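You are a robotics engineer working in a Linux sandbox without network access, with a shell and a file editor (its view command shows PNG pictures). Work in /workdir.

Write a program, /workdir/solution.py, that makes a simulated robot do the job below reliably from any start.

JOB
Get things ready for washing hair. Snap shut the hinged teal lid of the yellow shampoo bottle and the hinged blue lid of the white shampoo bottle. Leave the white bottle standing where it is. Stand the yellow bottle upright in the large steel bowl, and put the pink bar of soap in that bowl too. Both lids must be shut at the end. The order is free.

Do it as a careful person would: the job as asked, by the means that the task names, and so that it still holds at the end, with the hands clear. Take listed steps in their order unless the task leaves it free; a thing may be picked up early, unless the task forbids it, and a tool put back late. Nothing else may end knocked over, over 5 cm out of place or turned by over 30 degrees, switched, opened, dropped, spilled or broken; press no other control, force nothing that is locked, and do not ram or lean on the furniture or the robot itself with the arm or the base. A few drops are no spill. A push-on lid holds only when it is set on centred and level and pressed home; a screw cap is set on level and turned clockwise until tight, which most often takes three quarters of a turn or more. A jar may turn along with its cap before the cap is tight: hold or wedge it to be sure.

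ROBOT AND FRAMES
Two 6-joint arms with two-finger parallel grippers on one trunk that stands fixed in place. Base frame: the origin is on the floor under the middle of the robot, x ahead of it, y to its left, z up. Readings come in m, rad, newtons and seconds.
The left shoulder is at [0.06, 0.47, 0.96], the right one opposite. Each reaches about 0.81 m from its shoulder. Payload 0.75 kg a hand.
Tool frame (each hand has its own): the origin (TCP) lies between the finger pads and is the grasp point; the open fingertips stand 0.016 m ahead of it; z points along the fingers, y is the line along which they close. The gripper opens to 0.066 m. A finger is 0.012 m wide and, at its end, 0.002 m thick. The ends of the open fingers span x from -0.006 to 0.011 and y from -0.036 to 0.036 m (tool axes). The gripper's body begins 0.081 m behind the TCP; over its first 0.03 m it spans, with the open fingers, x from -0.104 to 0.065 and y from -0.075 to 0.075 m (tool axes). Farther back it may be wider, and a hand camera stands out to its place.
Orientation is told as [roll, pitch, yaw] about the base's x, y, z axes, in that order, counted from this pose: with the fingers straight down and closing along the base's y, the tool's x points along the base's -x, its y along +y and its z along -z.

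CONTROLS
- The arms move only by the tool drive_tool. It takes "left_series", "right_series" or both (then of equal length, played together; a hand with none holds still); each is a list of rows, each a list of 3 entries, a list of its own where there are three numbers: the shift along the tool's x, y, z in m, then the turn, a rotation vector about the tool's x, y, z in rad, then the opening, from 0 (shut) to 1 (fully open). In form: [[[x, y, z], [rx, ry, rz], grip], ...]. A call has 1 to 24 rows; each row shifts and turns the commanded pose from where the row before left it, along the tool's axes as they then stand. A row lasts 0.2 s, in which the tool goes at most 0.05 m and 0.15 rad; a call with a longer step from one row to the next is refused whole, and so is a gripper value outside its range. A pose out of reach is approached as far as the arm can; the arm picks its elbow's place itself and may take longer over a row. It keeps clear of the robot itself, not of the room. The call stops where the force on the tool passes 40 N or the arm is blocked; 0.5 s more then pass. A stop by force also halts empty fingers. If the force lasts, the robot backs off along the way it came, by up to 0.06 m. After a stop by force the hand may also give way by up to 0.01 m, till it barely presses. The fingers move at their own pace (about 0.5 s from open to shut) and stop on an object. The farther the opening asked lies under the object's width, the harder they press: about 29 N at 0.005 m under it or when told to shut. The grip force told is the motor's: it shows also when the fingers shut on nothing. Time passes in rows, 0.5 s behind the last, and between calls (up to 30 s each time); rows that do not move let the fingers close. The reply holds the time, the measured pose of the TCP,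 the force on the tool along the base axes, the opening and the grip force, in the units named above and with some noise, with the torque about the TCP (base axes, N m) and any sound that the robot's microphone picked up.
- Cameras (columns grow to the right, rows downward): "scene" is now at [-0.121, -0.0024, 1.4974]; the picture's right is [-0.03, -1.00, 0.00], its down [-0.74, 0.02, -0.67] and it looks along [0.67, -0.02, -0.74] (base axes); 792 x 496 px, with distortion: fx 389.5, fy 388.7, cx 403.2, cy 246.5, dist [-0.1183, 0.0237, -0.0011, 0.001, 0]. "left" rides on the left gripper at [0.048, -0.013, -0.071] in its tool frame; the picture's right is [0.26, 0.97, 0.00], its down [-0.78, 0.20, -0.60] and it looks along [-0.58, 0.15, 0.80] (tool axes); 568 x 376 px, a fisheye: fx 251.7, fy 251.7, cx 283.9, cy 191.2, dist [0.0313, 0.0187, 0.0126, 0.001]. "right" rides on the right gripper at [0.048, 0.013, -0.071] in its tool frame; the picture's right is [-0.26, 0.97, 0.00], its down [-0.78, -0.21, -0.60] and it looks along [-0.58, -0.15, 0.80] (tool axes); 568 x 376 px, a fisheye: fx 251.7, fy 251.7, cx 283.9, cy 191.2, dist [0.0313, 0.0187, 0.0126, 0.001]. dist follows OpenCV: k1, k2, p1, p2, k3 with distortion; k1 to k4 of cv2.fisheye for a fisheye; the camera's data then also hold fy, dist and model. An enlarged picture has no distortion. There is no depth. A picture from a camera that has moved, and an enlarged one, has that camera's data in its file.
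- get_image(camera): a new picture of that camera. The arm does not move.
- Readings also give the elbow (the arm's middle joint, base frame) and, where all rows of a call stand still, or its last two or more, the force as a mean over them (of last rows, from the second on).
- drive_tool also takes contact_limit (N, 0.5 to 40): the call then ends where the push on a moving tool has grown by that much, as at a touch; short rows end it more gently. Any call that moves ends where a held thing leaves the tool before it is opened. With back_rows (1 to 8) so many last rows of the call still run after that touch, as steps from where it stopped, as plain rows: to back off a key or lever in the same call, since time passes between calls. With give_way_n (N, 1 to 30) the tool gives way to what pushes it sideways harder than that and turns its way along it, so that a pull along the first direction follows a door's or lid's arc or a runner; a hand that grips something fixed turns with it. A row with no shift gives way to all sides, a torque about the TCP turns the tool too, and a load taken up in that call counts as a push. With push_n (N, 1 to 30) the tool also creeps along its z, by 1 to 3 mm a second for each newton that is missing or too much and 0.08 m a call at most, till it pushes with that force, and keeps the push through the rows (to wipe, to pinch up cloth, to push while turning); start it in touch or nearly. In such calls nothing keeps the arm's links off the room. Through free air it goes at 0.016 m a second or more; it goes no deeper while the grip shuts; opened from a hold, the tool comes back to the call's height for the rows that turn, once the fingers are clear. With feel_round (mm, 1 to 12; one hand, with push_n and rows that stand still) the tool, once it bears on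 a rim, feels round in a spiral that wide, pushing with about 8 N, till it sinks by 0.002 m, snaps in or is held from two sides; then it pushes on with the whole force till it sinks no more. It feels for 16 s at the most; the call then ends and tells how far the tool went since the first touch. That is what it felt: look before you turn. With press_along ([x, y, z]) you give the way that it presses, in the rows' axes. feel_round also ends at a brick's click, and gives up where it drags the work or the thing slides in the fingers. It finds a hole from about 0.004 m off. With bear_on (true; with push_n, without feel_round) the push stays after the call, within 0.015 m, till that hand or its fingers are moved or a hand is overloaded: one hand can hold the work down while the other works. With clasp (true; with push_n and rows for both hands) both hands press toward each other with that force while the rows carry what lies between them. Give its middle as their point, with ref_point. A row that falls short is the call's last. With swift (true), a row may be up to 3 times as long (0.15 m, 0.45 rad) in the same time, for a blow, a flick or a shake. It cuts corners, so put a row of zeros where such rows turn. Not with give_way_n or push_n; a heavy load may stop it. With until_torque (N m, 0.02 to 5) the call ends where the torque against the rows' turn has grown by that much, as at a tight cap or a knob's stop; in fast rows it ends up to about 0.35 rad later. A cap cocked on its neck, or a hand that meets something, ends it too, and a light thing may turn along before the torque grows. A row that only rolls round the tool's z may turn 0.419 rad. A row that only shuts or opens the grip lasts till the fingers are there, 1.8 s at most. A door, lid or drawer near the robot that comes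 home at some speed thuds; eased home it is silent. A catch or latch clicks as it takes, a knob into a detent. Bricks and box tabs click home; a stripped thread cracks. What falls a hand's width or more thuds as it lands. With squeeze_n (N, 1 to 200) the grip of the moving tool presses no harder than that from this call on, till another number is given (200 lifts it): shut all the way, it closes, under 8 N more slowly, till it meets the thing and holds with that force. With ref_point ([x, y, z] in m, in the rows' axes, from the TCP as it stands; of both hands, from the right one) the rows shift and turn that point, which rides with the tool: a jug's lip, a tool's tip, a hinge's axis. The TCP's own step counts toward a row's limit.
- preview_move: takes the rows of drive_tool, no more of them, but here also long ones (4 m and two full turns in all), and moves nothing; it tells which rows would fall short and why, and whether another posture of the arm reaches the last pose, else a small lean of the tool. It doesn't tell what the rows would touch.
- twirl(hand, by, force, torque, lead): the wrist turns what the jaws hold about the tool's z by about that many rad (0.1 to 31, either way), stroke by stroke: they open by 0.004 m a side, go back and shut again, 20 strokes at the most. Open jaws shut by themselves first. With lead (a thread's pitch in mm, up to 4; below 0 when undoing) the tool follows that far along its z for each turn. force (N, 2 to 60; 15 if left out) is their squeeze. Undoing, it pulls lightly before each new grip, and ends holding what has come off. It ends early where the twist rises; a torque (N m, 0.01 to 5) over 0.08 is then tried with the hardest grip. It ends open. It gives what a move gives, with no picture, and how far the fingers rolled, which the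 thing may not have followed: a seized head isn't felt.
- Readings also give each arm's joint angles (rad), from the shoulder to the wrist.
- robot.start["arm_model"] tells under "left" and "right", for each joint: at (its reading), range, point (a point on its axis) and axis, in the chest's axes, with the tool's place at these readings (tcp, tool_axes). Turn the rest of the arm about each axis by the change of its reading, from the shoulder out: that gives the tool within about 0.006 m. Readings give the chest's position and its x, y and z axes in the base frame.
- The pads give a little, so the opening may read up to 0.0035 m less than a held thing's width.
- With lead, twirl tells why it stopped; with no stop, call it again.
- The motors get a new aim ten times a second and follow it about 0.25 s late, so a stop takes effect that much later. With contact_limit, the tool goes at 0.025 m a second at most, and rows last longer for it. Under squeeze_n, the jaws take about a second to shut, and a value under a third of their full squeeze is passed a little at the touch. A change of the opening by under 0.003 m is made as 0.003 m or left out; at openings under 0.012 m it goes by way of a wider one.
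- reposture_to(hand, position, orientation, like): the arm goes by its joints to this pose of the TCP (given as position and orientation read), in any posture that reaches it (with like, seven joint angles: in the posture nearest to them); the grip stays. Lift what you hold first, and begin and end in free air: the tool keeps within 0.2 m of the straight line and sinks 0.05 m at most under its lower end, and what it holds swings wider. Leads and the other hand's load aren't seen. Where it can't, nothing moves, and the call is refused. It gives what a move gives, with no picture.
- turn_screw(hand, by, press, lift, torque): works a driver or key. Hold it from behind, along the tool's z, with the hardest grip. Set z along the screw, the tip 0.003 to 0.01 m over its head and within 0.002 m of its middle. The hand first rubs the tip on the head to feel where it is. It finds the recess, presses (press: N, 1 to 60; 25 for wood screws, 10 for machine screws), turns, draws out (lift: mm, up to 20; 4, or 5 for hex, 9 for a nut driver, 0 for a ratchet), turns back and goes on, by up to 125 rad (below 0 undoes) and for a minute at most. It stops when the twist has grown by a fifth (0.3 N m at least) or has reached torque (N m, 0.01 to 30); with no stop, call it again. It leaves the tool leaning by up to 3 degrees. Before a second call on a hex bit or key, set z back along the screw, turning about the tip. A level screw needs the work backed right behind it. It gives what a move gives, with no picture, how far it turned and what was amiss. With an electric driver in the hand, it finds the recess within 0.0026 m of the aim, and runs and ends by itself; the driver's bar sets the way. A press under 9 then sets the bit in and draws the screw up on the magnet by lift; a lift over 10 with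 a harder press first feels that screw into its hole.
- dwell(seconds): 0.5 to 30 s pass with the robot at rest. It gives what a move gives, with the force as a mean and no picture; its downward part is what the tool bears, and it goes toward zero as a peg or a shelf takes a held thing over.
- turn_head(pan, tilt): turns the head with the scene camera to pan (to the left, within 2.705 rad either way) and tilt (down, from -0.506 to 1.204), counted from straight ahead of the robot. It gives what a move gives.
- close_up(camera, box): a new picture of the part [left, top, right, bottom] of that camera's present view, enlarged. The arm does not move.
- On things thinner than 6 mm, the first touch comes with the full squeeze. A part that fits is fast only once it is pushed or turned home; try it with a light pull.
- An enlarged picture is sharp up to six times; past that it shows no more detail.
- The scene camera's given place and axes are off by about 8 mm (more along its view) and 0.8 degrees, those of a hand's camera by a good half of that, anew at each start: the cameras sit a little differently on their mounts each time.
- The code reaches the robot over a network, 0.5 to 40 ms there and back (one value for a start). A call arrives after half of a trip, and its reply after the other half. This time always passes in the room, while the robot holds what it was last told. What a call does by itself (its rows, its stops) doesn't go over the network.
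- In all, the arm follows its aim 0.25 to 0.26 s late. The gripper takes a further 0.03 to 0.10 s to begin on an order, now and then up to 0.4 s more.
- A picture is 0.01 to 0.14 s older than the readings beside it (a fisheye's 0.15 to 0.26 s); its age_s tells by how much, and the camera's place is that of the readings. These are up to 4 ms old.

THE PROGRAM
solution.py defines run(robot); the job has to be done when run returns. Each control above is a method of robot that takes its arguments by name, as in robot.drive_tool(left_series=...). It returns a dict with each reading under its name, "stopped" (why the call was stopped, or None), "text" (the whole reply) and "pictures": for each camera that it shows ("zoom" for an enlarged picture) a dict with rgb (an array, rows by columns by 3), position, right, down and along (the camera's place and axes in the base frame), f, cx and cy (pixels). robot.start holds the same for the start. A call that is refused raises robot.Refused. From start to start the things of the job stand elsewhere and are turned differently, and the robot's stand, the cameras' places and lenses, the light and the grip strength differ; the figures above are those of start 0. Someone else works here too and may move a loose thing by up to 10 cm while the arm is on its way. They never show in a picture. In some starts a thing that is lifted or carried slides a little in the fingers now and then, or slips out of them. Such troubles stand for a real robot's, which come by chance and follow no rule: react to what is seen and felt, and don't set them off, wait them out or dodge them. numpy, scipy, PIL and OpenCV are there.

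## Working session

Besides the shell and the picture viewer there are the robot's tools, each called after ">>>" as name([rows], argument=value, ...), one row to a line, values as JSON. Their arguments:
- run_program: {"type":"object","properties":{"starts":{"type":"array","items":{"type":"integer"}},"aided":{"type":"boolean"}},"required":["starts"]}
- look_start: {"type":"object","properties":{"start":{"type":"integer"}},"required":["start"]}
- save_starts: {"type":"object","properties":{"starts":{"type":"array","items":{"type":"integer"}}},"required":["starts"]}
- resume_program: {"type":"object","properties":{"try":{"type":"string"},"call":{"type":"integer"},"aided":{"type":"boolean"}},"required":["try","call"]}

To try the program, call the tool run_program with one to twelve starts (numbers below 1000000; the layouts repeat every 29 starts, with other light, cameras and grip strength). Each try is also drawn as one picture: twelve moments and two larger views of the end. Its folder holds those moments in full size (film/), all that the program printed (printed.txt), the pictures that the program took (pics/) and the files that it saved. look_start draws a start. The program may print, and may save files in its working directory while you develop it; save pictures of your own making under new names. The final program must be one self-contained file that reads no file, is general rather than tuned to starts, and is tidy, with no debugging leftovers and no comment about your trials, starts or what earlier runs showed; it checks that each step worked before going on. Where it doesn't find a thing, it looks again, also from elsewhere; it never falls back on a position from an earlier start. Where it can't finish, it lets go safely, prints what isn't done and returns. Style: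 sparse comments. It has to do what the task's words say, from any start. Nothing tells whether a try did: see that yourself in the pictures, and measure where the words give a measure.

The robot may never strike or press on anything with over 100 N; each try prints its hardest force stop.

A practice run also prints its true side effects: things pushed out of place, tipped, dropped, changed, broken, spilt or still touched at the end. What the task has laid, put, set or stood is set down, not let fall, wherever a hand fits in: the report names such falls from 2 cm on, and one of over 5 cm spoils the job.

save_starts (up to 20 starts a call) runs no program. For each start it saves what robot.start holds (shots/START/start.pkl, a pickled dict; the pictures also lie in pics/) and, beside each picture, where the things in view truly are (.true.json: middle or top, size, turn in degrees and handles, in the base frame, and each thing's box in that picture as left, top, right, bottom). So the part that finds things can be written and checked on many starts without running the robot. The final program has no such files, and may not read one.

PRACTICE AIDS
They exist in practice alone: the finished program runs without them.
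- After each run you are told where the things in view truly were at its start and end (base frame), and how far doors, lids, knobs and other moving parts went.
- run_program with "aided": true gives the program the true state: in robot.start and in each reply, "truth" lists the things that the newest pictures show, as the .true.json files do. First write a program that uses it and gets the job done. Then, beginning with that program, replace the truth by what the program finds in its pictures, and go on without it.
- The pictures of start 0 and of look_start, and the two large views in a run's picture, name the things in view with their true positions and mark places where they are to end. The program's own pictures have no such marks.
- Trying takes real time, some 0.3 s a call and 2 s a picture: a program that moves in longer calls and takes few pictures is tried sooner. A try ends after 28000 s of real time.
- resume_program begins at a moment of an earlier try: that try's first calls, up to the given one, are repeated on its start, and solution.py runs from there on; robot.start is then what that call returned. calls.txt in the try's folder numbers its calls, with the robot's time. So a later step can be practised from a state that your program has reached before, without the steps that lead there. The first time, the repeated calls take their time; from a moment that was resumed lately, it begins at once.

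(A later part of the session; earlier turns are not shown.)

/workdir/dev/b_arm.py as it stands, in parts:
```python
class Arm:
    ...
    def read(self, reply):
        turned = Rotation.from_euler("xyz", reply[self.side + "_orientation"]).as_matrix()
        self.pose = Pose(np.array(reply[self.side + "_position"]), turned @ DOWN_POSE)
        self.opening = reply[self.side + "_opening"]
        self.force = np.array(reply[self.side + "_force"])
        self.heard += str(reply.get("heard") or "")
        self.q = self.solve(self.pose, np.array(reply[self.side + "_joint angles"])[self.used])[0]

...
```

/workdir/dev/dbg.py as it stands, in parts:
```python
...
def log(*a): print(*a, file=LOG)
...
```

```bash
cd /workdir/dev; cat e_eyes.py; cat show.sh; ./show.sh 044_start236 "> plan_press" 60 200
```

```text
def turned_round(pose):
    return pose._replace(R=pose.R @ rot(np.pi * UP))


def hunches(name, view, pixel):
    """Groups of poses that a patch of a thing's colour may stand for, each group with its slack."""
    least = view.fisheye * np.array([0, 0, 0.02, 0.1, 0.1, 0, 0])
    if name == "soap":
        p = view.at_height(pixel, TABLE + 0.022)[0] - 0.005 * UP
        guesses = [Pose(p, rot(yaw * UP)) for yaw in np.arange(4) * np.pi / 4]
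        yield guesses, np.maximum(least, [0.03, 0.03, 0.004, 0.1, 0.1, 1, 0.01])
        return
    p = view.at_height(pixel, TABLE + BOTTLE_HEIGHT + 0.006)[0] - 0.005 * UP
    guesses = [Pose(p, rot(yaw * UP), lid) for yaw in np.arange(8) * np.pi / 4 for lid in (0.1, 1.8)]
    yield guesses, np.maximum(least, [0.03, 0.03, 0.004, 0.03, 0.015, 1, 0.5])
    bodies = view.blobs("yellow")[:3]
    if name != "yellow bottle" or not bodies:
        return
    # It may lie on the table or lean on the bowl.
    for cap_height, body_heights, spread in ((0.022, [0.022], 0.003), (0.16, [0.05, 0.11], 0.02)):
        cap, guesses = view.at_height(pixel, TABLE + cap_height)[0], []
        for (body, _), height in product(bodies, body_heights):
            axis = unit(cap - view.at_height(body, TABLE + height)[0])
            R = rot(np.arccos(axis[2]) * unit(np.cross(UP, axis))) @ rot(bearing(axis) * UP)
            guesses += [Pose(cap, R @ rot(turn * UP), lid) for turn in (0, np.pi) for lid in (0.1, 1.8)]
        yield guesses, np.maximum(least, [0.03, 0.03, spread, 10 * spread, 10 * spread, 0.3, 0.5])


class Eyes:
    """Finds the things, and keeps their last known poses."""

    def __init__(self, robot, arms):
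        self.robot = robot
        self.arms = {arm.side: arm for arm in arms}
        self.things = {}
        self.scene_shift, self.trust = np.zeros(3), 1.0
        self.touched, self.swung, self.snapped = {}, set(), set()
        self.mounts = {side: (np.zeros(3), 0.5) for side in self.arms}
        for side, picture in robot.start["pictures"].items():
            if side in self.arms:
                self.check_mount(self.arms[side], picture)

    def check_mount(self, arm, picture):
        """Learn from the open fingertips where the hand's camera really sits."""
        if arm.opening > OPENING - 0.001:
            shift, score = View(picture).align(put(FINGER_WIRE, arm.pose), 0.014, signed=True)
            if score > self.mounts[arm.side][1]:
                self.mounts[arm.side] = (-arm.pose.R.T @ shift, score)

    def view(self, camera, box=None):
        reply = self.robot.get_image(camera=camera) if box is None else self.robot.close_up(camera=camera, box=box)
        picture = reply["pictures"][camera if box is None else "zoom"]
        if camera == "scene":
            return View(picture, self.scene_shift, self.things.get("bowl"))
        arm = self.arms[camera]
        if box is None and self.mounts[camera][1] < 0.8:
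            self.check_mount(arm, picture)
        return View(picture, arm.pose.R @ self.mounts[camera][0])

    def zoom(self, camera, view, points, margin):
        pixels, margin = view.project(points), margin * view.scale(points.mean(0))
        box = np.r_[np.maximum(pixels.min(0) - margin, 0), np.minimum(pixels.max(0) + margin, view.size - 1)]
        if np.any(box[2:] - box[:2] < 12):
            return view
        return self.view(camera, box.astype(int).tolist())

    def in_bowl(self, name):
        if name not in self.things or "bowl" not in self.things:
            return False
        return bool(norm((self.things[name].p - self.things["bowl"].p)[:2]) < 0.075)

    def lid_open(self, name):
        return name in LIDDED and (name not in self.snapped or name in self.things and self.things[name].lid > 0.3)

    def lid_guesses(self, name, pose, slack):
        if slack[6] < 0.1:
            return [pose]
        guesses = [pose._replace(lid=lid) for lid in (0.1, 0.9, 1.8)]
        if pose.lid < 0.1 and name not in self.swung:
            # A lid that looked shut has not shown on which side its hinge is.
            guesses.append(turned_round(guesses[-1]))
        return guesses

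    def rim_places(self, view):
        """Places where the bowl's rim may be, the likeliest first."""
        if "bowl" in self.things:
            yield self.things["bowl"].p
        sheets = [np.array(list(product(np.arange(0.2, 0.85, 0.006), np.arange(-0.5, 0.5, 0.006), [RIM + dz])))
                  for dz in (-0.012, 0, 0.012)]
        places = np.vstack(sheets)
        scores = np.concatenate([view.edge_scores(ring(0.126), sheet, 1.5, False) for sheet in sheets])
        for _ in range(3):
            best = places[scores.argmax()]
            yield best
            scores[norm(places - best) < 0.04] = -1

    def find_bowl(self, camera, view):
        """Locate the rim; as its height is known, that also corrects the scene camera."""
        for middle in self.rim_places(view):
            shift, score = view.align(RIM_WIRE + middle, 0.012)
            if score < 0.4:
                continue
            close = self.zoom(camera, view, RIM_WIRE[:, 0] + middle + shift, 0.015)
            finer, score = close.align(RIM_WIRE + middle + shift, 0.008)
            middle = middle + shift + finer
            correction = (RIM - middle[2]) * UP
            if score > 0.42 and norm(correction) < 0.04:
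                if camera == "scene":
                    self.scene_shift = self.scene_shift + correction
                    view.position += correction
                return Pose(middle + correction, np.eye(3))
        return None

    def find(self, name, camera, view):
        """Search a view for a thing on the table or in the bowl."""
        known, blobs, fits = self.things.get(name), view.blobs(COLOURS_OF[name][0])[:4], [(None, 0.55)]
        if name == "soap" and self.in_bowl(name):
            # The rim and the bottle may leave no more than a glimpse of it.
            inside = [(pixel, area) for pixel, area in blobs
                      if norm((view.at_height(pixel, TABLE + 0.022)[0] - self.things["bowl"].p)[:2]) < 0.11]
            if inside:
                blobs, fits = inside, [(known, 0.8)]
        for pixel, area in blobs:
            for guesses, slack in hunches(name, view, pixel):
                p = guesses[0].p
                if area < (0.016 * view.scale(p)) ** 2 or not (0.15 < p[0] < 0.85 and abs(p[1]) < 0.7):
                    continue
                earlier = self.lid_guesses(name, known, slack) if known and norm(known.p - p) < 0.06 else []
                outline = np.vstack([part for colour in COLOURS_OF[name] for part in parts(colour, guesses[0])])
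                close = self.zoom(camera, view, outline, 0.045)
                for some in filter(None, (earlier, earlier + guesses)):
                    pose, quality = fit(close, name, some, slack)
                    if quality > 0.85:
                        return pose
                    fits.append((pose, quality))
            pose = max(fits, key=lambda found: found[1])[0]
            if pose:
                return pose
        return None

    def survey(self, names, camera="scene"):
        """Look for things with a camera; returns those that were not found."""
        view, found = self.view(camera), []
        for name in names:
            pose = self.find_bowl(camera, view) if name == "bowl" else self.find(name, camera, view)
            if pose and name == "bowl" and self.in_bowl("soap"):
                self.things["soap"] = shifted(self.things["soap"], pose.p - self.things["bowl"].p)
            if pose and name in self.swung and name in self.things and pose.lid < 0.7:
                pose = turned_round(pose) if pose.R[:, 0] @ self.things[name].R[:, 0] < -0.7 else pose
            if pose:
                self.things[name] = pose
                found.append(name)
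        if camera == "scene":
            self.reconcile(found)
        return [name for name in names if name not in found]

    def reconcile(self, found):
        """Correct the scene camera by the places where a hand has just touched things."""
        for name in self.touched.keys() & found:
            error = (self.touched[name].p - self.things[name].p) * [1, 1, 0]
            if norm(error) < 0.05 * self.trust:
                self.scene_shift = self.scene_shift + self.trust * error
                self.things.update({other: shifted(self.things[other], self.trust * error) for other in found})
                self.trust = 0.5
        self.touched.clear()

    def measure(self, arm, name, expected, slack=None):
        """The pose of a thing near a hand, by that hand's camera."""
        slack = slack or (0.015, 0.015, 0.015, 0.08, 0.08, 0.15, 0.4 if self.lid_open(name) else 0.01)
        pose, quality = fit(self.view(arm.side), name, self.lid_guesses(name, expected, slack), np.array(slack))
        if quality < 0.45:
            raise Trouble(f"the {arm.side} hand does not see the {name}")
        return pose

    def sight(self, arm, name):
        """Measure a thing anew. A standing bottle seems to lean as far as the hand is askew; allow for that."""
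        last = self.things[name]
        if name not in LIDDED or lean(last) > FALLEN:
            return self.measure(arm, name, last)
        pose = self.measure(arm, name, level(last))
        return shifted(pose, 0.8 * np.cross(np.cross(pose.R[:, 2], UP), pose.p - arm.pose.p))

    def measure_load(self, arm, sag, turn=0.05):
        """Measure the bottle over the bowl with the scene camera, so that both share its errors."""
        view, expected = self.view("scene"), shifted(compose(arm.pose, arm.held), -sag * UP)
        close = self.zoom("scene", view, surface(arm.holds, expected), 0.04)
        slack = np.array([0.006, 0.006, 0.004, turn, turn, 0.1, 0.01])
        pose, quality = fit(close, arm.holds, [expected], slack, ["yellow"])
        arm.held = compose(inverse(arm.pose), pose if quality > 0.6 else expected)

    def check_bowl(self):
        expected = self.things["bowl"]
        if self.survey(["bowl"]) or norm(self.things["bowl"].p - expected.p) > 0.02:
            raise Trouble("the bowl is not where it was")

    def look(self, arm, name, tolerance):
        """Renew the pose of a thing that a hand is approaching, until two looks agree."""
        first = self.things[name]
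        for _ in range(3):
            last = self.things[name]
            pose = self.things[name] = self.sight(arm, name)
            if norm((pose.p - first.p)[:2]) > tolerance:
                break
            if norm((pose.p - last.p)[:2]) < 0.005:
                return pose
        raise Trouble(f"the {name} is not where it was")


#!/bin/sh
# show.sh run pattern count
awk "/$2/{f=1} f" /workdir/runs/$1/log.txt | sed 's/err \[[^]]*\] [0-9.]*d F/F/; s/dq.*op/op/; s/  */ /g; s/\[ /[/g' | cut -c1-${4:-170} | head -$3
> plan_press yellow bottle
< plan_press 0.0s [[-0.684 0.422 0.595] [0.319 0.907 -0.277] [-0.656 0. -0.755]]
 #6 l t=87.2 to [0.574 0.226 1.132] F [-17. 10. -10.] q [1.14 -0.03 1.02 0.03] op 0.066 
 fit4 yellow bottle q=0.98 p [0.618 0.212 1.045] yaw -112 up [-1.8 1.1] lid 7 moved [2.5 0.9 -6. ] | err [-2.3 -0.2 -0.3] 0.5d lid 5.2 0.1s
 #8 l t=89.6 to [0.61 0.21 1.094] F [-22. 9. -8.] q [0.99 0. 1. 0. ] op 0.0 
 #9 l t=90.8 to [0.61 0.21 1.094] F [20. -9. 6.] q [1.01 -0.01 0.98 0.01] op 0.0 
 #10 l t=91.7 to [0.61 0.21 1.094] F [21. -10. 8.] q [1.01 0. 0.98 0. ] op 0.0 
 fit5 yellow bottle q=0.97 p [0.618 0.214 1.044] yaw -115 up [-2.5 0.4] lid 8 moved [2.6 0.5 1.2] | err [-1.8 1.5 -0.6] -2.5d lid 5.2 0.1s
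 #12 l t=93.4 to [0.607 0.202 1.079] F [25. -12. 9.] q [1.07 -0.01 0.93 0.02] op 0.0 
 #13 nudge [606.2 199.6 1079.8] [8. -3. 1.] tilt 41.2 
 #14 nudge [607.2 198.9 1080. ] [17. -9. 10.] tilt 41.7 
 #15 nudge [607.8 199. 1078.9] [-6. 2. -5.] tilt 41.8 
 #16 nudge [607.9 200.2 1078.7] [3. -2. 1.] tilt 41.7 
 #17 nudge [607.4 200.3 1076.5] [-3. 1. -2.] tilt 41.5 ylid 4.5
 #18 nudge [606.9 200.6 1076.5] [20. -10. 15.] tilt 41.7 
 #19 nudge [607. 200.5 1076.5] [2. -2. 5.] tilt 41.8 
 #20 nudge [606.7 201. 1076.6] [-6. 1. 4.] tilt 41.6 ylid 4.4
 #21 nudge [606.5 200.8 1076.4] [-7. 2. 6.] tilt 41.6 ylid 4.3
 #22 nudge [606.3 200.9 1076.4] [4. -3. 11.] tilt 41.5 y[0.619, 0.213, 0.947] y-22 t0 ylid 4.2
 #23 nudge [607.1 200.6 1075.9] [14. -10. 20.] tilt 41.8 y[0.62, 0.213, 0.947] y-22 t0 ylid 4.1
 #24 nudge [607.5 201.8 1076.1] [-11. 5. 6.] tilt 41.7 y[0.62, 0.214, 0.947] y-22 t0 ylid 3.9
 #25 nudge [606.5 201.1 1075.6] [-11. 3. 7.] tilt 41.5 y[0.619, 0.213, 0.947] y-22 t0 ylid 3.6
 #26 nudge [607.3 200.8 1075.3] [17. -12. 26.] tilt 41.7 y[0.62, 0.213, 0.947] y-22 t0 ylid 3.5
 #27 nudge [607. 201.1 1075.2] [-11. 4. 11.] tilt 41.6 ylid 3.3
 #28 nudge [607.3 201.3 1075.1] [16. -10. 29.] tilt 41.7 
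 #29 nudge [607.4 201.2 1075. ] [-5. -1. 17.] tilt 41.7 ylid 3.2
 #30 l t=108.3 to [0.575 0.228 1.125] F [20. -10. 8.] q [1.14 0. 1. 0.01] op 0.0 ylid 5.2
 #31 grip 1.0 0.0655 0.0 
< shut TROUBLE the yellow bottle's lid did not click
> take_stock
 #32 l t=113.2 to [0.25 0.52 1.2 ] F [10. 2. 11.] q [1.51 0.02 2.05 -0.26] op 0.0655 
 fit6 white bottle q=1.00 p [0.579 -0.287 1.047] yaw -45 up [-0.1 -0.4] lid 3 moved [0.2 -0.1 0.3] | err [-1.9 2.6 1.7] -45.0d lid -0.0 0.1s
 fit7 yellow bottle q=0.99 p [0.614 0.211 1.052] yaw -111 up [-0.9 -0.4] lid 7 moved [-2.8 -3.1 7.8] | err [-6.3 -1.4 6.9] 1.2d lid 5.2 0.1s
 fit8 soap q=1.00 p [0.446 0.102 0.866] yaw 82 up [2.9 -6.7] lid 0 moved [0.8 0.1 -0.5] | err [3.4 1.4 0.6] 6.3d lid 0 0.0s
 survey: missing [] score 0.74 shift [0. 0. 0.004] bowl err [3. 1.] 
> shut yellow bottle
> press yellow bottle
> plan_press yellow bottle
< plan_press 0.0s [[-0.684 0.423 0.594] [0.32 0.906 -0.278] [-0.656 0. -0.755]]
 #38 l t=117.6 to [0.572 0.225 1.133] F [-18. 10. -10.] q [1.12 -0.01 1.03 0.01] op 0.0655 
 fit9 yellow bottle q=0.98 p [0.617 0.212 1.045] yaw -112 up [-1.8 1.2] lid 7 moved [3.7 0.9 -6.5] | err [-2.6 -0.5 0.4] 0.4d lid 5.2 0.2s
 #40 l t=120.0 to [0.61 0.21 1.095] F [-21. 9. -9.] q [1.01 0. 0.99 0.01] op 0.0 
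 #41 l t=121.1 to [0.61 0.21 1.095] F [-16. 7. -6.] q [1.02 -0.01 0.97 0. ] op 0.0 
 #42 l t=122.3 to [0.61 0.21 1.095] F [-15. 7. -6.] q [1.01 -0. 0.99 0.01] op 0.0 
 fit10 yellow bottle q=0.97 p [0.618 0.214 1.045] yaw -114 up [-3. 0.3] lid 8 moved [2.7 0.5 0.5] | err [-2. 1.3 -0.4] -1.6d lid 5.2 0.1s
 #44 l t=124.0 to [0.606 0.2 1.079] F [26. -11. 8.] q [1.07 -0.03 0.93 0.03] op 0.0 
 #45 nudge [606.7 198.6 1077.2] [22. -12. 9.] tilt 41.6 ylid 5.0
 #46 nudge [606.6 197.6 1076.8] [20. -11. 13.] tilt 42.2 y[0.62, 0.212, 0.947] y-22 t0 ylid 4.7
 #47 nudge [606.7 197.7 1076.7] [5. -3. 8.] tilt 42.2 
 #48 nudge [607. 198.4 1076.4] [10. -6. 13.] tilt 42.2 y[0.62, 0.213, 0.947] y-22 t0 ylid 4.5
 #49 nudge [607.4 197.9 1076. ] [14. -9. 20.] tilt 42.3 ylid 4.0
 #50 nudge [606.7 199.1 1075.5] [-15. 7. 6.] tilt 42.0 ylid 3.7
 #51 nudge [606.8 199.1 1075.2] [4. -3. 18.] tilt 42.3 ylid 3.6
 #52 nudge [606.6 198.5 1073.7] [8. -6. 23.] tilt 42.2 ylid 1.3
 !! call 53 None click [-1.7, -1.0, 23.7] [-0.6, -0.1, 0.1]
 #53 nudge [606.7 198.6 1072.8] [-2. -1. 24.] tilt 42.2 ylid -0.0
 #54 l t=132.8 to [0.574 0.228 1.125] F [8. -4. -1.] q [1.14 -0. 1.01 -0.01] op 0.0 
 #55 grip 1.0 0.066 0.0 
```

```bash
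cd /workdir/dev; grep -n '!!' ../runs/044_start236/log.txt | head; cat ../runs/044_start236/printed.txt | head; cat dbg.py | head -150
```

```text
62:  !! call 53 None click [-1.7, -1.0, 23.7] [-0.6, -0.1, 0.1]
the yellow bottle's lid did not click
import sys, pickle, time, traceback
np.set_printoptions(precision=3, suppress=True, linewidth=220)
TRUTH = {}
NAMES = {'soap': 'bar of soap', 'yellow bottle': 'junior shampoo bottle', 'white bottle': 'shampoo bottle', 'bowl': 'steel mixing bowl'}
LOG = open('log.txt', 'w', buffering=1) if __name__ != '__main__' else sys.stdout
def log(*a): print(*a, file=LOG)
def note(rep):
    t = rep.get('truth')
    if isinstance(t, dict): t = t.get('things', t)
    if t is not None:
        TRUTH.clear(); TRUTH.update({x['name']: x for x in t})
    return rep
def tstate():
    out = []
    for k, n in NAMES.items():
        t = TRUTH.get(n); l = TRUTH.get(n + ' flip lid')
        if t: out.append((k, f"{k[0]}{t['centre']} y{t['yaw']:.0f} t{t['tilt']}"))
        if l: out.append((k + 'l', f"{k[0]}lid {l['now']}"))
    new = [v for k, v in out if SHOWN.get(k) != v]; SHOWN.update(out)
    return ' '.join(new)
SHOWN = {}
class Spy:
    def __init__(self, robot): self.r = robot; self.start = note(robot.start); self.Refused = robot.Refused; self.last = robot.start; self.n = 0
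    def __getattr__(self, k):
        f = getattr(self.r, k)
        def g(*a, **kw):
            rep = note(f(*a, **kw)); self.n += 1
            if 'left_force' in rep: self.last = rep
            if rep.get('stopped') or rep.get('heard'): log(f'  !! call {self.n}', rep.get('stopped'), rep.get('heard'), self.last['left_force'], self.last['right_force'])
            if k == 'drive_tool' and ('short' in rep['text'] or 'reach' in rep['text']): log('  ?? call', self.n, ' '.join(l for l in rep['text'].split(chr(10)) if 'short' in l or 'reach' in l)[:500], np.round(rep['left_joint angles'], 2), np.round(rep['right_joint angles'], 2))
            return rep
        return g
_follow = Arm.follow
def follow(self, track, *a, **k):
    _follow(self, track, *a, **k); g = self.tool(track[-1]); r = self.robot.last
    log(f"  #{self.robot.n} {self.side[0]} t={r['t']} to", g.p, 'err', np.round((self.pose.p - g.p) * 1e3, 1), f"{np.degrees(norm(rotvec(self.pose.R @ g.R.T))):.1f}d F", np.round(r[self.side + '_force']), 'q', np.round(self.q[2:], 2), 'dq %.2f' % np.abs(self.q - track[-1]).max(), 'op', self.opening, tstate())
    tau(self)
def tau(self):
    r = self.robot.last; tool, axes, points = self.chain(self.q)
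    J = np.vstack([np.cross(axes, tool.p - points).T, axes.T]); t = J.T @ np.r_[r[self.side + '_force'], r[self.side + '_torque']]
    print(self.robot.n, self.sign, int(bool(self.holds)), *self.q.round(4), *self.lead.round(2), *t.round(3), *r[self.side + '_force'], file=TAU)
TAU = open('tau.txt', 'w', buffering=1)
Arm.follow = follow
_set_grip = Arm.set_grip
def set_grip(self, g):
    _set_grip(self, g); log(f'  #{self.robot.n} grip', g, self.opening, self.robot.last[self.side + '_grip_force'], tstate())
Arm.set_grip = set_grip
_nudge = Arm.nudge
def nudge(self, *a):
    _nudge(self, *a); log(f'  #{self.robot.n} nudge', self.pose.p * 1e3, np.round(self.robot.last[self.side + '_force']), 'tilt %.1f' % np.degrees(np.arccos(-self.pose.R[2, 2])), tstate())
Arm.nudge = nudge
def true_pose(name):
    t = TRUTH.get(NAMES[name]); l = TRUTH.get(NAMES[name] + ' flip lid')
    if l:
        ax = unit(l['axis']); u = unit(np.cross(UP, ax)); return np.array(l['pivot']) + .021 * u - .001 * UP, bearing(u), l['now']
    if t and name == 'soap': return np.array(t['centre']), np.radians(t['yaw']), 0
    if t and name != 'bowl': return np.array(t['centre']) + .098 * UP, np.radians(t['yaw'] - 90), None
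_fit = fit; COUNT = [0]
def fit(view, name, guesses, slack, *a):
    t0 = time.time(); pose, q = _fit(view, name, guesses, slack, *a); COUNT[0] += 1; tp = true_pose(name)
    if view.fisheye and name != 'soap':
        st = sys._getframe(); callers = []
        while st: callers.append(st.f_code.co_name); st = st.f_back
        t = TRUTH.get(NAMES[name]) or {}
        d = {k: v for k, v in vars(view).items() if k not in ('hsv', 'bowl')}; d['rgb'] = d['rgb'].astype(np.float16)
        pickle.dump(dict(view=d, name=name, guesses=[tuple(g) for g in guesses], slack=slack, truth=tp, tilt=t.get('tilt'), callers=[c for c in callers if c != 'g'][1:4]), open(f'fit{COUNT[0]:02d}.pkl', 'wb'))
    if pose is None: log(f'  fit{COUNT[0]} {name}: nothing')
    else: log(f'  fit{COUNT[0]} {name} q={q:.2f} p', pose.p, f'yaw {np.degrees(bearing(pose.R[:, 0])):.0f} up', np.round(np.degrees(pose.R[:2, 2]), 1), f'lid {np.degrees(pose.lid):.0f} moved', np.round((pose.p - guesses[0].p) * 1e3, 1), *(('| err', np.round((pose.p - tp[0]) * 1e3, 1), f'{np.degrees(wrap(bearing(pose.R[:, 0]) - tp[1], np.pi)):.1f}d lid', tp[2]) if tp else ()), f'{time.time() - t0:.1f}s')
    ims = []
    for view in [view]:
        im = (np.clip(view.rgb, 0, 1) ** .7 * 255).astype(np.uint8)[:, :, ::-1].copy(); P = pose or guesses[0]
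        for c in COLOURS_OF[name]:
            for part in parts(c, P): cv2.polylines(im, [cv2.convexHull((np.clip(view.project(part), -3e3, 3e3) * 16).astype(np.int32))], True, (0, 0, 255), 1, cv2.LINE_AA, 4)
            pts = np.vstack(parts(c, P)); r = view.outline(c, pts.mean(0), .6 * norm(pts - pts.mean(0)).max() + slack[0])
            for u in view.project(view.position + r): cv2.circle(im, tuple(np.round(u).astype(int)), 1, (0, 255, 0), -1)
        ims.append(cv2.resize(im, (568, 376)))
    cv2.imwrite(f'fit{COUNT[0]:02d}.jpg', np.vstack(ims))
    return pose, q
def traced(cls, *names):
    for n in names:
        def wrap_(f, n=n):
            def g(self, *a, **k):
                t0 = time.time(); log(f'> {n}', *[x for x in a if isinstance(x, (str, int, float))])
                try: r = f(self, *a, **k)
                except Trouble as e: log(f'< {n} TROUBLE {e}'); raise
                if n.startswith(('plan', 'find_bowl')): log(f'< {n} {time.time() - t0:.1f}s', ' '.join(str(r).replace('array', '').replace('np.float64', '').split())[:260])
                return r
            return g
        setattr(cls, n, wrap_(getattr(cls, n)))
traced(Job, *[n for n, f in vars(Job).items() if callable(f) and not isinstance(f, staticmethod) and n not in ('__init__', 'room', 'nearer_arm', 'park', 'close_in', 'in_bowl', 'undone', 'other', 'plan_lay', 'plan_takeover', 'check_hold', 'plan_stand', 'stand_way', 'lay_way', 'lifted', 'withdraw', 'steps_left', 'work', 'search', 'raise_load', 'righting_way')])
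_align = View.align; SCORE = [0]
def align(self, *a, **k):
    r = _align(self, *a, **k); SCORE[0] = r[1]; return r
View.align = align
_survey = Eyes.survey
def survey(self, names, *a):
    r = _survey(self, names, *a); b = TRUTH.get(NAMES['bowl'])
    log('  survey: missing', r, 'score %.2f' % SCORE[0], 'shift', self.scene_shift, *(('bowl err', np.round((self.things['bowl'].p - b['centre'])[:2] * 1e3)) if b and 'bowl' in self.things else ()), tstate()); return r
Eyes.survey = survey
DROP = "@DROP@"
_stand = Job.stand_bottle; DONE = []
def stand_bottle(self, arm):
    if DROP == 'table' and not DONE:
        DONE.append(1); rng = np.random.default_rng(int(abs(self.robot.start['left_force'][0]) * 1e3 + abs(arm.q[0]) * 1e5))
        b = compose(arm.pose, arm.held); t = Pose(b.p - .1 * UP, rot(rng.choice([-1, 1]) * .3 * b.R[:, 1]) @ b.R)
        arm.move(arm.reachable(compose(t, inverse(arm.held))), step=.015); arm.set_grip(1.0); arm.holds = None; self.robot.dwell(seconds=2); log('DROPPED', tstate()); raise Trouble('dropped on purpose')
    _stand(self, arm)
Job.stand_bottle = stand_bottle
_find = Eyes.find
def find(self, name, camera, view):
    if DROP == 'blind' and camera == 'scene' and name != 'white bottle' and name not in self.things and name not in DONE: return None
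    r = _find(self, name, camera, view)
    if r: DONE.append(name) if DROP == 'blind' else None
    return r
Eyes.find = find
_way = Job.lay_way; _sway = Job.plan_stand
if DROP == 'fail':
    def check_bowl(self): raise Trouble('injected')
    Eyes.check_bowl = check_bowl; TRIES = 2
_run = run
def run(robot):
    try: _run(Spy(robot))
    except Exception as e: log(traceback.format_exc()); print('CRASH', repr(e))
```

```bash
cd /workdir/dev; ./show.sh 043_start192 "> take_bottle" 40 200; cat ed.py; cat build.sh
```

```text
> take_bottle
> plan_bottle
< plan_bottle 2.1s Pose(p=([0.001, 0. , -0.003]), R=([[-0.454, -0.046, 0.89 ], [-0.021, 0.999, 0.041], [-0.891, 0. , -0.454]]), lid=0.0)
 #124 l t=164.9 to [0.611 0.34 1.082] F [-21. -1. -3.] q [0.97 1.09 1.47 -1.53] op 0.066 
 #125 l t=166.0 to [0.612 0.34 1.082] F [-0. 0. -8.] q [0.97 1.09 1.47 -1.52] op 0.066 
 fit38 yellow bottle q=0.98 p [0.637 0.283 1.057] yaw -87 up [-3.1 1.8] lid 1 moved [13.2 7.6 5.7] | err [3.5 6.8 12.3] -1.3d lid -0.0 0.0s
 fit39 yellow bottle q=0.98 p [0.637 0.283 1.057] yaw -88 up [-3.2 1.7] lid 0 moved [1. -0.2 2.6] | err [3.4 7.3 12.4] -2.8d lid -0.0 0.0s
 #128 l t=167.7 to [0.634 0.309 1.065] F [-32. -1. -8.] q [0.6 1.1 1.59 -1.43] op 0.066 
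 fit40 yellow bottle q=0.83 p [0.635 0.284 1.055] yaw -97 up [-3.5 0.9] lid 0 moved [-1.1 0.3 -0.1] | err [1.2 8.1 9.8] -11.7d lid -0.0 0.0s
< take_bottle TROUBLE the left arm cannot reach there
> take_stock
 #130 l t=170.1 to [0.608 0.372 1.099] F [28. 2. 5.] q [0.67 1.12 1.71 -1.46] op 0.066 
 #131 l t=175.0 to [0.25 0.52 1.2 ] F [8. 2. 10.] q [1.5 0. 2.06 -0.28] op 0.066 
 fit41 white bottle q=1.00 p [0.635 -0.237 1.045] yaw 5 up [1.7 0.1] lid 4 moved [0.1 -0. 0.6] | err [5.3 3.5 0.5] 4.7d lid -0.0 0.1s
 fit42 yellow bottle q=0.97 p [0.622 0.274 1.054] yaw -81 up [-1.7 -0.5] lid 0 moved [-12.8 -9.9 -0.5] | err [-12.1 -1.6 8.9] 4.1d lid -0.0 0.1s
 fit43 soap q=0.82 p [0.62 -0.005 0.87 ] yaw 42 up [-3.2 0.2] lid 0 moved [-1.7 -0. 1.3] | err [4.2 1.6 0.7] 3.9d lid 0 0.0s
 fit44 soap q=0.82 p [0.622 -0.005 0.868] yaw 42 up [-2.6 0.1] lid 0 moved [0.2 0.1 -0. ] | err [6.1 1.7 -0.6] 3.8d lid 0 0.1s
 survey: missing [] score 0.72 shift [-0.011 -0.001 0.011] bowl err [5. 3.] 
> take_bottle
> plan_bottle
< plan_bottle 2.1s Pose(p=([0.001, 0. , -0.003]), R=([[-0.454, -0.036, 0.89 ], [-0.017, 0.999, 0.032], [-0.891, 0. , -0.454]]), lid=0.0)
 #137 l t=182.7 to [0.609 0.339 1.085] F [-26. -2. -5.] q [0.96 1.09 1.48 -1.51] op 0.066 
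 fit45 yellow bottle q=0.98 p [0.637 0.283 1.057] yaw -87 up [-3.5 2.4] lid 0 moved [15.8 8.7 3.3] | err [3.7 7. 12.2] -1.9d lid -0.0 0.0s
 fit46 yellow bottle q=0.98 p [0.637 0.284 1.057] yaw -89 up [-3.4 2.2] lid 0 moved [0.6 -0.3 3.2] | err [3.1 7.5 12.3] -3.3d lid -0.0 0.0s
 #140 l t=184.1 to [0.634 0.31 1.065] F [-34. -2. -8.] q [0.53 1.1 1.62 -1.41] op 0.066 
 fit47 yellow bottle q=0.79 p [0.635 0.284 1.055] yaw -96 up [-3.7 0.9] lid 0 moved [-1. -0.3 0.6] | err [1.1 7.9 10.1] -10.8d lid -0.0 0.1s
< take_bottle TROUBLE the left arm cannot reach there
> take_stock
 #142 l t=186.6 to [0.605 0.372 1.099] F [25. 3. 3.] q [0.7 1.12 1.72 -1.48] op 0.066 
 #143 l t=191.5 to [0.25 0.52 1.2 ] F [9. 4. 10.] q [1.5 0. 2.06 -0.26] op 0.066 
 fit48 white bottle q=1.00 p [0.634 -0.236 1.046] yaw 5 up [1.6 0.1] lid 4 moved [-0.8 0.3 0.2] | err [4.4 3.7 0.7] 4.7d lid -0.0 0.1s
 fit49 yellow bottle q=0.97 p [0.621 0.274 1.054] yaw -81 up [-1.7 -0.5] lid 0 moved [-13.2 -9.8 -0.9] | err [-12.7 -1.8 8.9] 4.2d lid -0.0 0.1s
 fit50 soap q=0.80 p [0.618 -0.005 0.871] yaw 42 up [-2.9 -0.2] lid 0 moved [-1.6 -0. 1.3] | err [2.3 1.6 1.9] 3.8d lid 0 0.0s
 fit51 soap q=0.80 p [0.622 -0.005 0.868] yaw 42 up [-2.4 -0.3] lid 0 moved [1.9 0.1 -1.3] | err [5.7 1.7 -0.7] 3.7d lid 0 0.1s
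 survey: missing [] score 0.71 shift [-0.011 -0.001 0.011] bowl err [5. 3.] 
> take_bottle
> plan_bottle
< plan_bottle 2.1s Pose(p=([0.001, 0. , -0.003]), R=([[-0.454, -0.035, 0.89 ], [-0.016, 0.999, 0.031], [-0.891, 0. , -0.454]]), lid=0.0)
 #149 l t=198.9 to [0.609 0.339 1.085] F [-22. 0. -4.] q [0.99 1.09 1.47 -1.53] op 0.066 
 fit52 yellow bottle q=0.97 p [0.637 0.283 1.058] yaw -87 up [-3.7 2.7] lid 0 moved [16.4 8.7 3.8] | err [3.8 6.9 12.7] -1.9d lid -0.0 0.0s
import contextlib
class F:
    def __init__(s, name): s.name = '/workdir/dev/' + name + '.py'; s.t = open(s.name).read()
    def sub(s, a, b):
        assert s.t.count(a) == 1, (s.t.count(a), a); s.t = s.t.replace(a, b); return s
    def between(s, a, b, new):
        i = s.t.index(a); j = s.t.index(b, i) if b else len(s.t); s.t = s.t[:i] + new + s.t[j:]; return s
    def __enter__(s): return s
    def __exit__(s, e, *a):
        if e is None: open(s.name, 'w').write(s.t)
#!/bin/sh
# build.sh [dbg [table]]
cd /workdir/dev
cat a_head.py c_view.py d_shapes.py b_arm.py e_eyes.py f_job.py g_run.py > ../solution.py
[ "$1" = dbg ] && sed "s/@DROP@/$2/" dbg.py >> ../solution.py
python -c "import ast;ast.parse(open('/workdir/solution.py').read())"
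```

```bash
cd /workdir/dev
cat > an_yaw.py <<'E'
import glob, re, sys, numpy as np
rows=[]
for f in sorted(sum([glob.glob(f'/workdir/runs/{g}/log.txt') for g in sys.argv[1:]],[])):
    L=open(f).read().split('\n'); last=None; cur=None
    for l in L:
        m=re.match(r'\s+fit\d+ yellow bottle q=(\S+) .*\| err \[(.*?)\] (\S+)d',l)
        if m:
            e=float(m[3]); 
            if cur is not None: cur.append(f'{e:6.1f}')
            else: last=e
        elif l.startswith('> take_bottle'): cur=[f'{last:6.1f} |']
        elif cur is not None and re.match(r'\s+#\d+ grip 0',l): cur.append(' G')
        elif cur is not None and l.startswith('> stand_bottle'): cur.append(' S')
        elif cur is not None and l.startswith('> take_stock'): print(f.split('/')[-2][4:], *cur); cur=None
E
python an_yaw.py '042*' '043*' '034*'
```

```text
start158   -0.6 |   -7.4   -7.8  -11.2  G   -4.0  S    5.0   -0.8    4.4    5.0
start164   -4.0 |    0.8    1.1    3.0  G    4.8  S    6.3    1.5    7.3    2.8
start165   -1.0 |    0.8    0.6    0.5  G   -1.4  S   -9.4   -0.5   -3.9   -6.1
start166   -2.3 |    6.7    7.9    4.8  G   -1.6  S   -6.2   -4.7   -4.7    2.6
start167    1.6 |   10.9   11.2   30.7   32.0  G   46.6  S   51.2   48.6   53.8   48.7
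start168   -2.4 |   -6.1   -6.4   -5.1  G    0.6  S    1.4   -1.0    2.0   -3.7
start169    0.9 |    1.4    1.8    5.4  G    1.3  S   -1.8    0.5   -1.4   -0.3
start170    2.5 |   -0.1   -0.9    1.0  G    1.2  S   -0.6   -0.7   -0.1    3.3
start171   -0.7 |    1.8    2.1    2.0  G    2.3  S    2.3    1.8    3.0    1.1
start172    1.2 |   -4.1   -4.7   -3.6  G    0.8  S    3.7   -0.9    0.4   -5.5
start173   -1.3 |    2.2    2.4    0.2  G    0.9  S    0.5   -0.3    1.1    3.9
start174   -2.5 |    1.1    1.2    1.2  G   -1.2  S   -4.3   -1.8  -11.9  -13.2
start126    0.7 |   -1.8   -0.3  G    2.0
start126    0.3 |    0.4    0.1    5.1  G    1.9  S    8.8    0.6    9.1   -1.3
start164   -4.9 |    0.7    2.0    3.4  G    7.3  S    6.3    2.0    6.6    3.7
start173   -1.6 |    1.6   -2.2  G   -2.9   -2.4
start173   -1.4 |    0.5   -2.6  G   -6.2  S   -6.5   -2.3   -5.6   -5.9
start175   -3.7 |   -4.1   -4.6  -11.5  G  -13.1  S   -2.5   -2.7   -1.2    5.3
start176   -1.3 |   -4.2   -5.2   -1.5  G   -6.2  S  -17.3   -0.7  -20.5   -9.9
start177   -0.6 |   -0.6   -0.3    4.9  G    1.0  S    0.9    1.6   -0.0    0.6
start178    1.7 |    0.6    0.5   -1.6  G   -2.9  S   -3.1   -5.1   -2.3   -0.1
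start179    1.7 |   -2.3   -1.9   -2.5  G   -2.5  S    0.6    1.5   -0.3    1.1
start180    2.3 |    8.1    1.6  G   -2.1  S   -5.4    1.7   -6.3    5.5
start181    0.8 |   -1.0   -0.8   -3.0  G   -1.3  S   -4.3    2.1   -4.6   -0.6
start201   -0.6 |   -1.7   -1.4    1.4  G   -2.3  S   -8.4    1.6   -8.0   -0.0
start202   -1.4 |   -1.2   -5.7  G   -6.6  S   -6.6   -2.5   -5.9   -9.8
start178    1.8 |   -0.3   -0.5   -2.4  G   -5.0  S   -5.1   -0.5   -3.2   -6.3
start182   -1.4 |   -7.1   -7.9   -5.3   -5.1  G   -9.3  S    5.8    1.7    7.3   -2.7
start187   -0.1 |   -4.1   -5.5   -5.8  G   -5.1  S  -11.8   -2.8  -12.8   -4.0
start192    3.8 |   -1.3   -2.8  -11.7
start192    4.1 |   -1.9   -3.3  -10.8
start192    4.2 |   -1.9   -2.0  -11.4
start192    4.2 |   -1.8   -3.5  -11.8
start192    4.2 |   -2.4   -2.9   -9.7
start196    0.5 |   -2.6   -4.3  G   -6.3  S   -8.5   -1.1   -6.2    5.2
start199    2.0 |    1.4   -0.0   -6.5  G   -8.8  -10.8
start199    2.5 |   -0.3   -0.8   -5.1  G   -4.8  S   -7.1   -0.1   -2.7   -2.1
start207    1.0 |   -1.0   -0.9   -3.3  G   -6.8  S   -5.4   -0.0   -3.8   -5.2
start236    1.4 |    0.9    0.7   -4.9  G   -5.4  S  -14.3   -0.9  -13.6   -1.8
```

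```bash
cd /workdir/dev; cat d_shapes.py; ./show.sh 034_start167 "> take_bottle" 30 190
```

```text
def slab(*rings):
    """Corners of a convex body from its rings: height, half length, half width, squareness."""
    circle = heading(np.linspace(0, 2 * np.pi, 32, endpoint=False))[:, :2]
    return np.vstack([np.c_[np.sign(circle) * np.abs(circle) ** (2 / n) * [a, b], np.full(32, z)]
                      for z, a, b, n in rings])


def block(low, high, spacing=0.015):
    return np.array(list(product(*[np.linspace(a, b, int((b - a) / spacing) + 2) for a, b in zip(low, high)])))


def skin(corners):
    """Points all over a slab, some 8 mm apart."""
    rings = corners.reshape(-1, 32, 3)
    rings = np.concatenate([[rings[0] * [0, 0, 1]], rings, [rings[-1] * [0, 0, 1]]])
    return np.vstack([np.linspace(a, b, int(norm(b - a).max() / 0.008) + 2).reshape(-1, 3)
                      for a, b in zip(rings, rings[1:])])


def ring(radius, z=0.0, count=72):
    angle = np.linspace(0, 2 * np.pi, count, endpoint=False)
    return radius * heading(angle[:, None] + [0, 0.01]) + z * UP


# A bottle's frame lies in the top of its cap; its x points from the hinge to the lid's tab.
HINGE = np.array([-0.021, 0, 0.001])
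CAP = slab((-0.015, 0.0202, 0.0202, 2), (0, 0.0202, 0.0202, 2))
LID = slab((-0.0016, 0.0202, 0.0202, 2), (0.0083, 0.0202, 0.0202, 2))
TAB = block((0.015, -0.0068, 0.0007), (0.0241, 0.0068, 0.0034))
SHOULDER = (-0.0403, 0.0196, 0.031, 2.4)
BODY = slab((-0.194, 0.016, 0.029, 2.8), (-0.1886, 0.0216, 0.0375, 2.8), (-0.0556, 0.0216, 0.0375, 2.8),
            (-0.0477, 0.0201, 0.0361, 2.8), SHOULDER)
NECK = slab(SHOULDER, (-0.016, 0.016, 0.016, 2))
SOAP = slab(*[(0.003 * np.sign(a) + 0.012 * np.sin(a), 0.031 + 0.012 * np.cos(a), 0.015 + 0.012 * np.cos(a), 3.6)
              for a in np.radians([-90, -65, -35, -1, 1, 35, 65, 90])])
# The bowl's frame lies in the middle of its rim.
RIM_WIRE = np.vstack([ring(0.1297), ring(0.1225, -0.0035)])
BOWL = np.vstack([ring(0.1228 * np.cos(a), -0.0117 - 0.1228 * np.sin(a), 120)[:, 0]
                  for a in np.linspace(-0.07, 1.1, 24)] + [ring(0.13, 0, 120)[:, 0]])
# The outline of an open finger as its hand's camera sees it.
FINGER_EDGE = np.array([[0.0134, 0.0495, -0.012], [0.0088, 0.0336, 0.0164],
                        [-0.0008, 0.0331, 0.0152], [-0.0179, 0.0379, -0.03]])
FINGER_WIRE = np.array([(a + (b - a) * (part + np.array([[0], [0.01 * side]]))) * [1, side, 1]
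                        for side in (-1, 1) for a, b in zip(FINGER_EDGE, FINGER_EDGE[1:])
                        for part in np.linspace(0.1, 0.9, 10)])
PAD = np.array([0.003, 0.0, 0.0])
GRIP_WIDTH = {"soap": 0.053, "yellow bottle": 0.04}
COLOURS_OF = {"white bottle": ("blue",), "yellow bottle": ("teal", "yellow"), "soap": ("pink",)}


def parts(colour, pose):
    """The convex parts of that colour, in the base frame."""
    if colour in ("pink", "yellow"):
        return [put(part, pose) for part in ([SOAP] if colour == "pink" else [BODY, NECK])]
    swing = Pose(HINGE, rot(-pose.lid * Y))
    return [put(part, pose) for part in (CAP, put(LID - HINGE, swing), put(TAB - HINGE, swing))]


def surface(name, pose):
    if name == "bowl":
        return put(BOWL, pose)
    if name == "soap":
        return put(skin(SOAP), pose)
    lid = put(np.vstack([skin(LID), TAB]) - HINGE, Pose(HINGE, rot(-pose.lid * Y)))
    return put(np.vstack([skin(BODY), skin(NECK), skin(CAP), lid]), pose)


def hand_points(sign):
    """Fingers, slide, cameras and wrist of a hand, in its tool frame."""
    fingers = [(0.003 + x * (0.005 + 0.021 * s), side * (0.033 + y * (0.002 + 0.024 * min(s, 0.8))), 0.016 - 0.071 * s)
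               for s in np.linspace(0, 1, 8) for x in (-1, 0, 1) for y in (0, 1) for side in (-1, 1)]
    camera = [(x, y - 0.013 * sign, z) for y in (-0.01, 0, 0.01) for x, z in
              ((0.045, -0.078), (0.058, -0.066), (0.068, -0.078), (0.056, -0.091))]
    return np.vstack([fingers, camera, block((-0.028, -0.075, -0.111), (0.03, 0.075, -0.081)),
                      block((-0.112, -0.024, -0.15), (-0.05, 0.024, -0.1)),
                      block((-0.035, -0.04, -0.24), (0.035, 0.04, -0.12), 0.02)])


def rise_needed(points, bowl, margin=0.0):
    """How far points must be raised to keep that margin over the bowl."""
    radius = norm((points - bowl.p)[..., :2]) + margin
    inside = np.maximum(BOWL_FLOOR, RIM - 0.0117 - np.sqrt(np.maximum(0.1228 ** 2 - radius ** 2, 0)))
    ground = np.select([radius < 0.1228, radius < 0.14 + 2 * margin], [inside, RIM], TABLE)
    return np.max(ground + bowl.p[2] - RIM + margin - points[..., 2], axis=-1)


def outside(points, corners):
    """Signed distance of plane points from the convex hull of corners."""
    hull = corners[cv2.convexHull(corners.astype(np.float32), returnPoints=False)[:, 0]]
    side = np.roll(hull, -1, 0) - hull
    normal = side[:, ::-1] * [1, -1] / (norm(side)[:, None] + 1e-12)
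    return (points @ normal.T - np.sum(hull * normal, 1)).max(1)


def fit(view, name, guesses, slack, colours=None):
    """The pose whose outline matches the view best, and the share of edge points that agree with it.

    slack tells how far a guess may be off: three shifts, three turns and the lid's angle.
    """
    def flat(vectors, frame):
        local = vectors @ frame
        return local[:, :2] / np.maximum(local[:, 2:], 0.005)

    sightings = []
    for colour in colours or COLOURS_OF[name]:
        corners = np.vstack([part for guess in guesses for part in parts(colour, guess)])
        middle = (corners.min(0) + corners.max(0)) / 2
        along, depth = unit(middle - view.position), norm(middle - view.position)
        across = unit(np.cross(view.axes[1], along))
        frame = np.c_[across, np.cross(along, across), along]
        rays = view.outline(colour, middle, 0.6 * norm(corners - middle).max() + slack[0])
        edge = flat(rays[rays @ along > 0.3], frame)
        if len(edge) >= 20 and colour in ("pink", "yellow"):
            edge = edge[depth * outside(edge, edge) > -0.002]
        if len(edge) >= 20 and colour == "yellow" and view.fisheye:
            # From close by, an edge that faces the foot is that of the label.
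            cap, below = flat(put([0 * UP, -0.06 * UP], guesses[0]) - view.position, frame)
            edge = edge[depth * outside(edge + 0.01 / depth * unit(below - cap), edge) < 0.005]
        if len(edge) >= 20:
            sightings.append((colour, frame, depth, edge))
    if not sightings:
        return None, 0.0

    def gaps(pose):
        return np.concatenate([depth * np.min([outside(edge, flat(part - view.position, frame))
                                               for part in parts(colour, pose)], 0)
                               for colour, frame, depth, edge in sightings])

    def moved(guess, x):
        x = x * slack
        return Pose(guess.p + x[:3], rot(x[3:6]) @ guess.R, abs(guess.lid + x[6]))

    def residuals(x, guess, width):
        gap = gaps(moved(guess, x)) / width
        return np.r_[np.sign(gap) * np.sqrt(np.log1p(gap ** 2) * 40 * len(sightings) / len(gap)), x]

    def refined(guess, x, width):
        result = least_squares(residuals, x, args=(guess, width), max_nfev=10, ftol=1e-3)
        if view.fisheye:
            return result.cost, guess, result.x
        # With no finger in front of it, a lid must lie where the picture shows its colour.
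        middle = parts(COLOURS_OF[name][0], moved(guess, result.x))[0 if name == "soap" else 1]
        middle = 0.6 * middle + 0.4 * middle.mean(0)
        return result.cost - 25 * view.sample(mask, view.project(middle)[None]).mean(), guess, result.x

    mask = view.mask(COLOURS_OF[name][0])
    tries = [(0, guess, np.zeros(7)) for guess in guesses]
    for width, keep in ((0.008, 5), (0.0025, 3), (0.0008, 1)):
        tries = sorted((refined(guess, x, width) for _, guess, x in tries), key=lambda tried: tried[0])[:keep]
    pose = moved(*tries[0][1:])
    return pose, np.mean(np.abs(gaps(pose)) < 0.0016)


> take_bottle
> plan_bottle
< plan_bottle 2.0s Pose(p=([0.001, -0. , -0.003]), R=([[-0.337, 0.166, 0.927], [0.057, 0.986, -0.156], [-0.94 , 0. , -0.342]]), lid=0.0)
 #115 l t=158.7 to [0.512 0.217 1.065] F [-13. 15. -2.] q [1.37 -1.24 1.44 1.79] op 0.0655 
 fit39 yellow bottle q=0.95 p [0.573 0.259 1.051] yaw 56 up [3.8 0.1] lid 4 moved [6.6 -0.6 8.9] | err [4.6 -0.8 6.4] 10.9d lid -0.0 0.2s
 fit40 yellow bottle q=0.97 p [0.573 0.259 1.051] yaw 57 up [3.9 0.2] lid 4 moved [-0.4 0.1 -3.4] | err [4.7 -0.7 6.3] 11.2d lid -0.0 0.2s
 #118 l t=160.6 to [0.555 0.239 1.062] F [-18. 18. -4.] q [1.08 -1.22 1.57 1.71] op 0.0655 
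 fit41 yellow bottle q=0.94 p [0.575 0.266 1.051] yaw 76 up [5.8 6.5] lid 4 moved [1.4 6.4 -4.3] | err [6.5 5.7 5.5] 30.7d lid -0.0 0.2s
 fit42 yellow bottle q=0.92 p [0.575 0.266 1.05 ] yaw 77 up [5.9 6.8] lid 4 moved [-1. -0.9 -3.8] | err [6.5 5.9 5.5] 32.0d lid -0.0 0.2s
 #121 l t=162.3 to [0.577 0.268 1.051] F [0. -1. 1.] q [0.26 -1.28 1.94 1.44] op 0.0655 
 #122 l t=163.5 to [0.577 0.268 1.051] F [14. -11. -3.] q [0.26 -1.28 1.94 1.46] op 0.0655 
 #123 l t=164.6 to [0.577 0.268 1.051] F [2. -3. -4.] q [0.32 -1.27 1.93 1.48] op 0.0655 
> grasp yellow bottle
 #124 grip 0.0 0.0355 26.7 y[0.569, 0.26, 0.947] y135 t0
 #125 l t=167.4 to [0.558 0.284 1.071] F [6. -7. -9.] q [0.71 -1.21 1.89 1.63] op 0.0355 y[0.549, 0.273, 0.955] y135 t2
 fit43 yellow bottle q=0.62 p [0.555 0.278 1.062] yaw 92 up [-1.1 -3.7] lid 4 moved [-3.1 -3.9 0.6] | err [2.4 3.6 9.5] 46.6d lid -0.0 0.2s
 #127 l t=170.4 to [0.504 0.33 1.196] F [1. -0. -12.] q [0.84 -1.28 1.95 1.45] op 0.0355 y[0.495, 0.321, 1.098] y135 t1
> stand_bottle
 #128 l t=175.2 to [0.507 -0.029 1.185] F [-21. 22. -18.] q [0.85 -0.01 0.65 -0.03] op 0.0355 y[0.493, -0.012, 1.089] y19 t2
 fit44 yellow bottle q=0.64 p [0.503 -0.022 1.186] yaw -20 up [0.4 0.9] lid 4 moved [0.7 1.5 -0.3] | err [8.2 -4.7 -0.5] 51.2d lid -0.0 0.0s
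 survey: missing [] score 0.69 shift [-0.01 -0.002 0.007] bowl err [1. -0.] 
 fit45 yellow bottle q=0.59 p [0.5 -0.006 1.181] yaw -23 up [4.4 -2.4] lid 4 moved [-2.9 15.1 -2. ] | err [5.3 10.4 -6.3] 48.6d lid -0.0 0.0s
 #134 l t=178.0 to [0.526 -0.052 1.114] F [3. -4. 6.] q [0.87 0.02 0.52 -0.08] op 0.0355 y[0.517, -0.035, 1.023] y18 t3
 #135 l t=179.8 to [0.526 -0.052 1.09 ] F [19. -21. 1.] q [0.99 0.02 0.41 -0.08] op 0.0355 y[0.52, -0.038, 0.994] y19 t2
 !! call 136 stopped in row 14 (left hand): the force on the tool passed its limit at 40 N (the readings are from after the stop); the commanded pose is now the measured one None [3.8, -5.2,
 !! call 137 stopped in row 3 (left hand): the force on the tool passed its limit at 40 N (the readings are from after the stop); the commanded pose is now the measured one None [10.9, -9.7,
 #138 l t=185.5 to [0.552 -0.089 1.052] F [-10. 11. -5.] q [0.66 -0.01 0.51 -0.05] op 0.0355 s[0.582, -0.116, 0.869] y-139 t169 y[0.542, -0.074, 0.956] y19 t2
> undo_turn
 fit46 yellow bottle q=0.66 p [0.549 -0.083 1.053] yaw -17 up [3. -2.2] lid 5 moved [0.1 -0.6 -0.4] | err [7.9 -6.2 -1.3] 53.8d lid -0.0 0.0s
 !! call 140 stopped in row 3 (left hand): the force on the tool passed its limit at 40 N (the readings are from after the stop); the commanded pose is now the measured one None [-15.8, 17.8
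```

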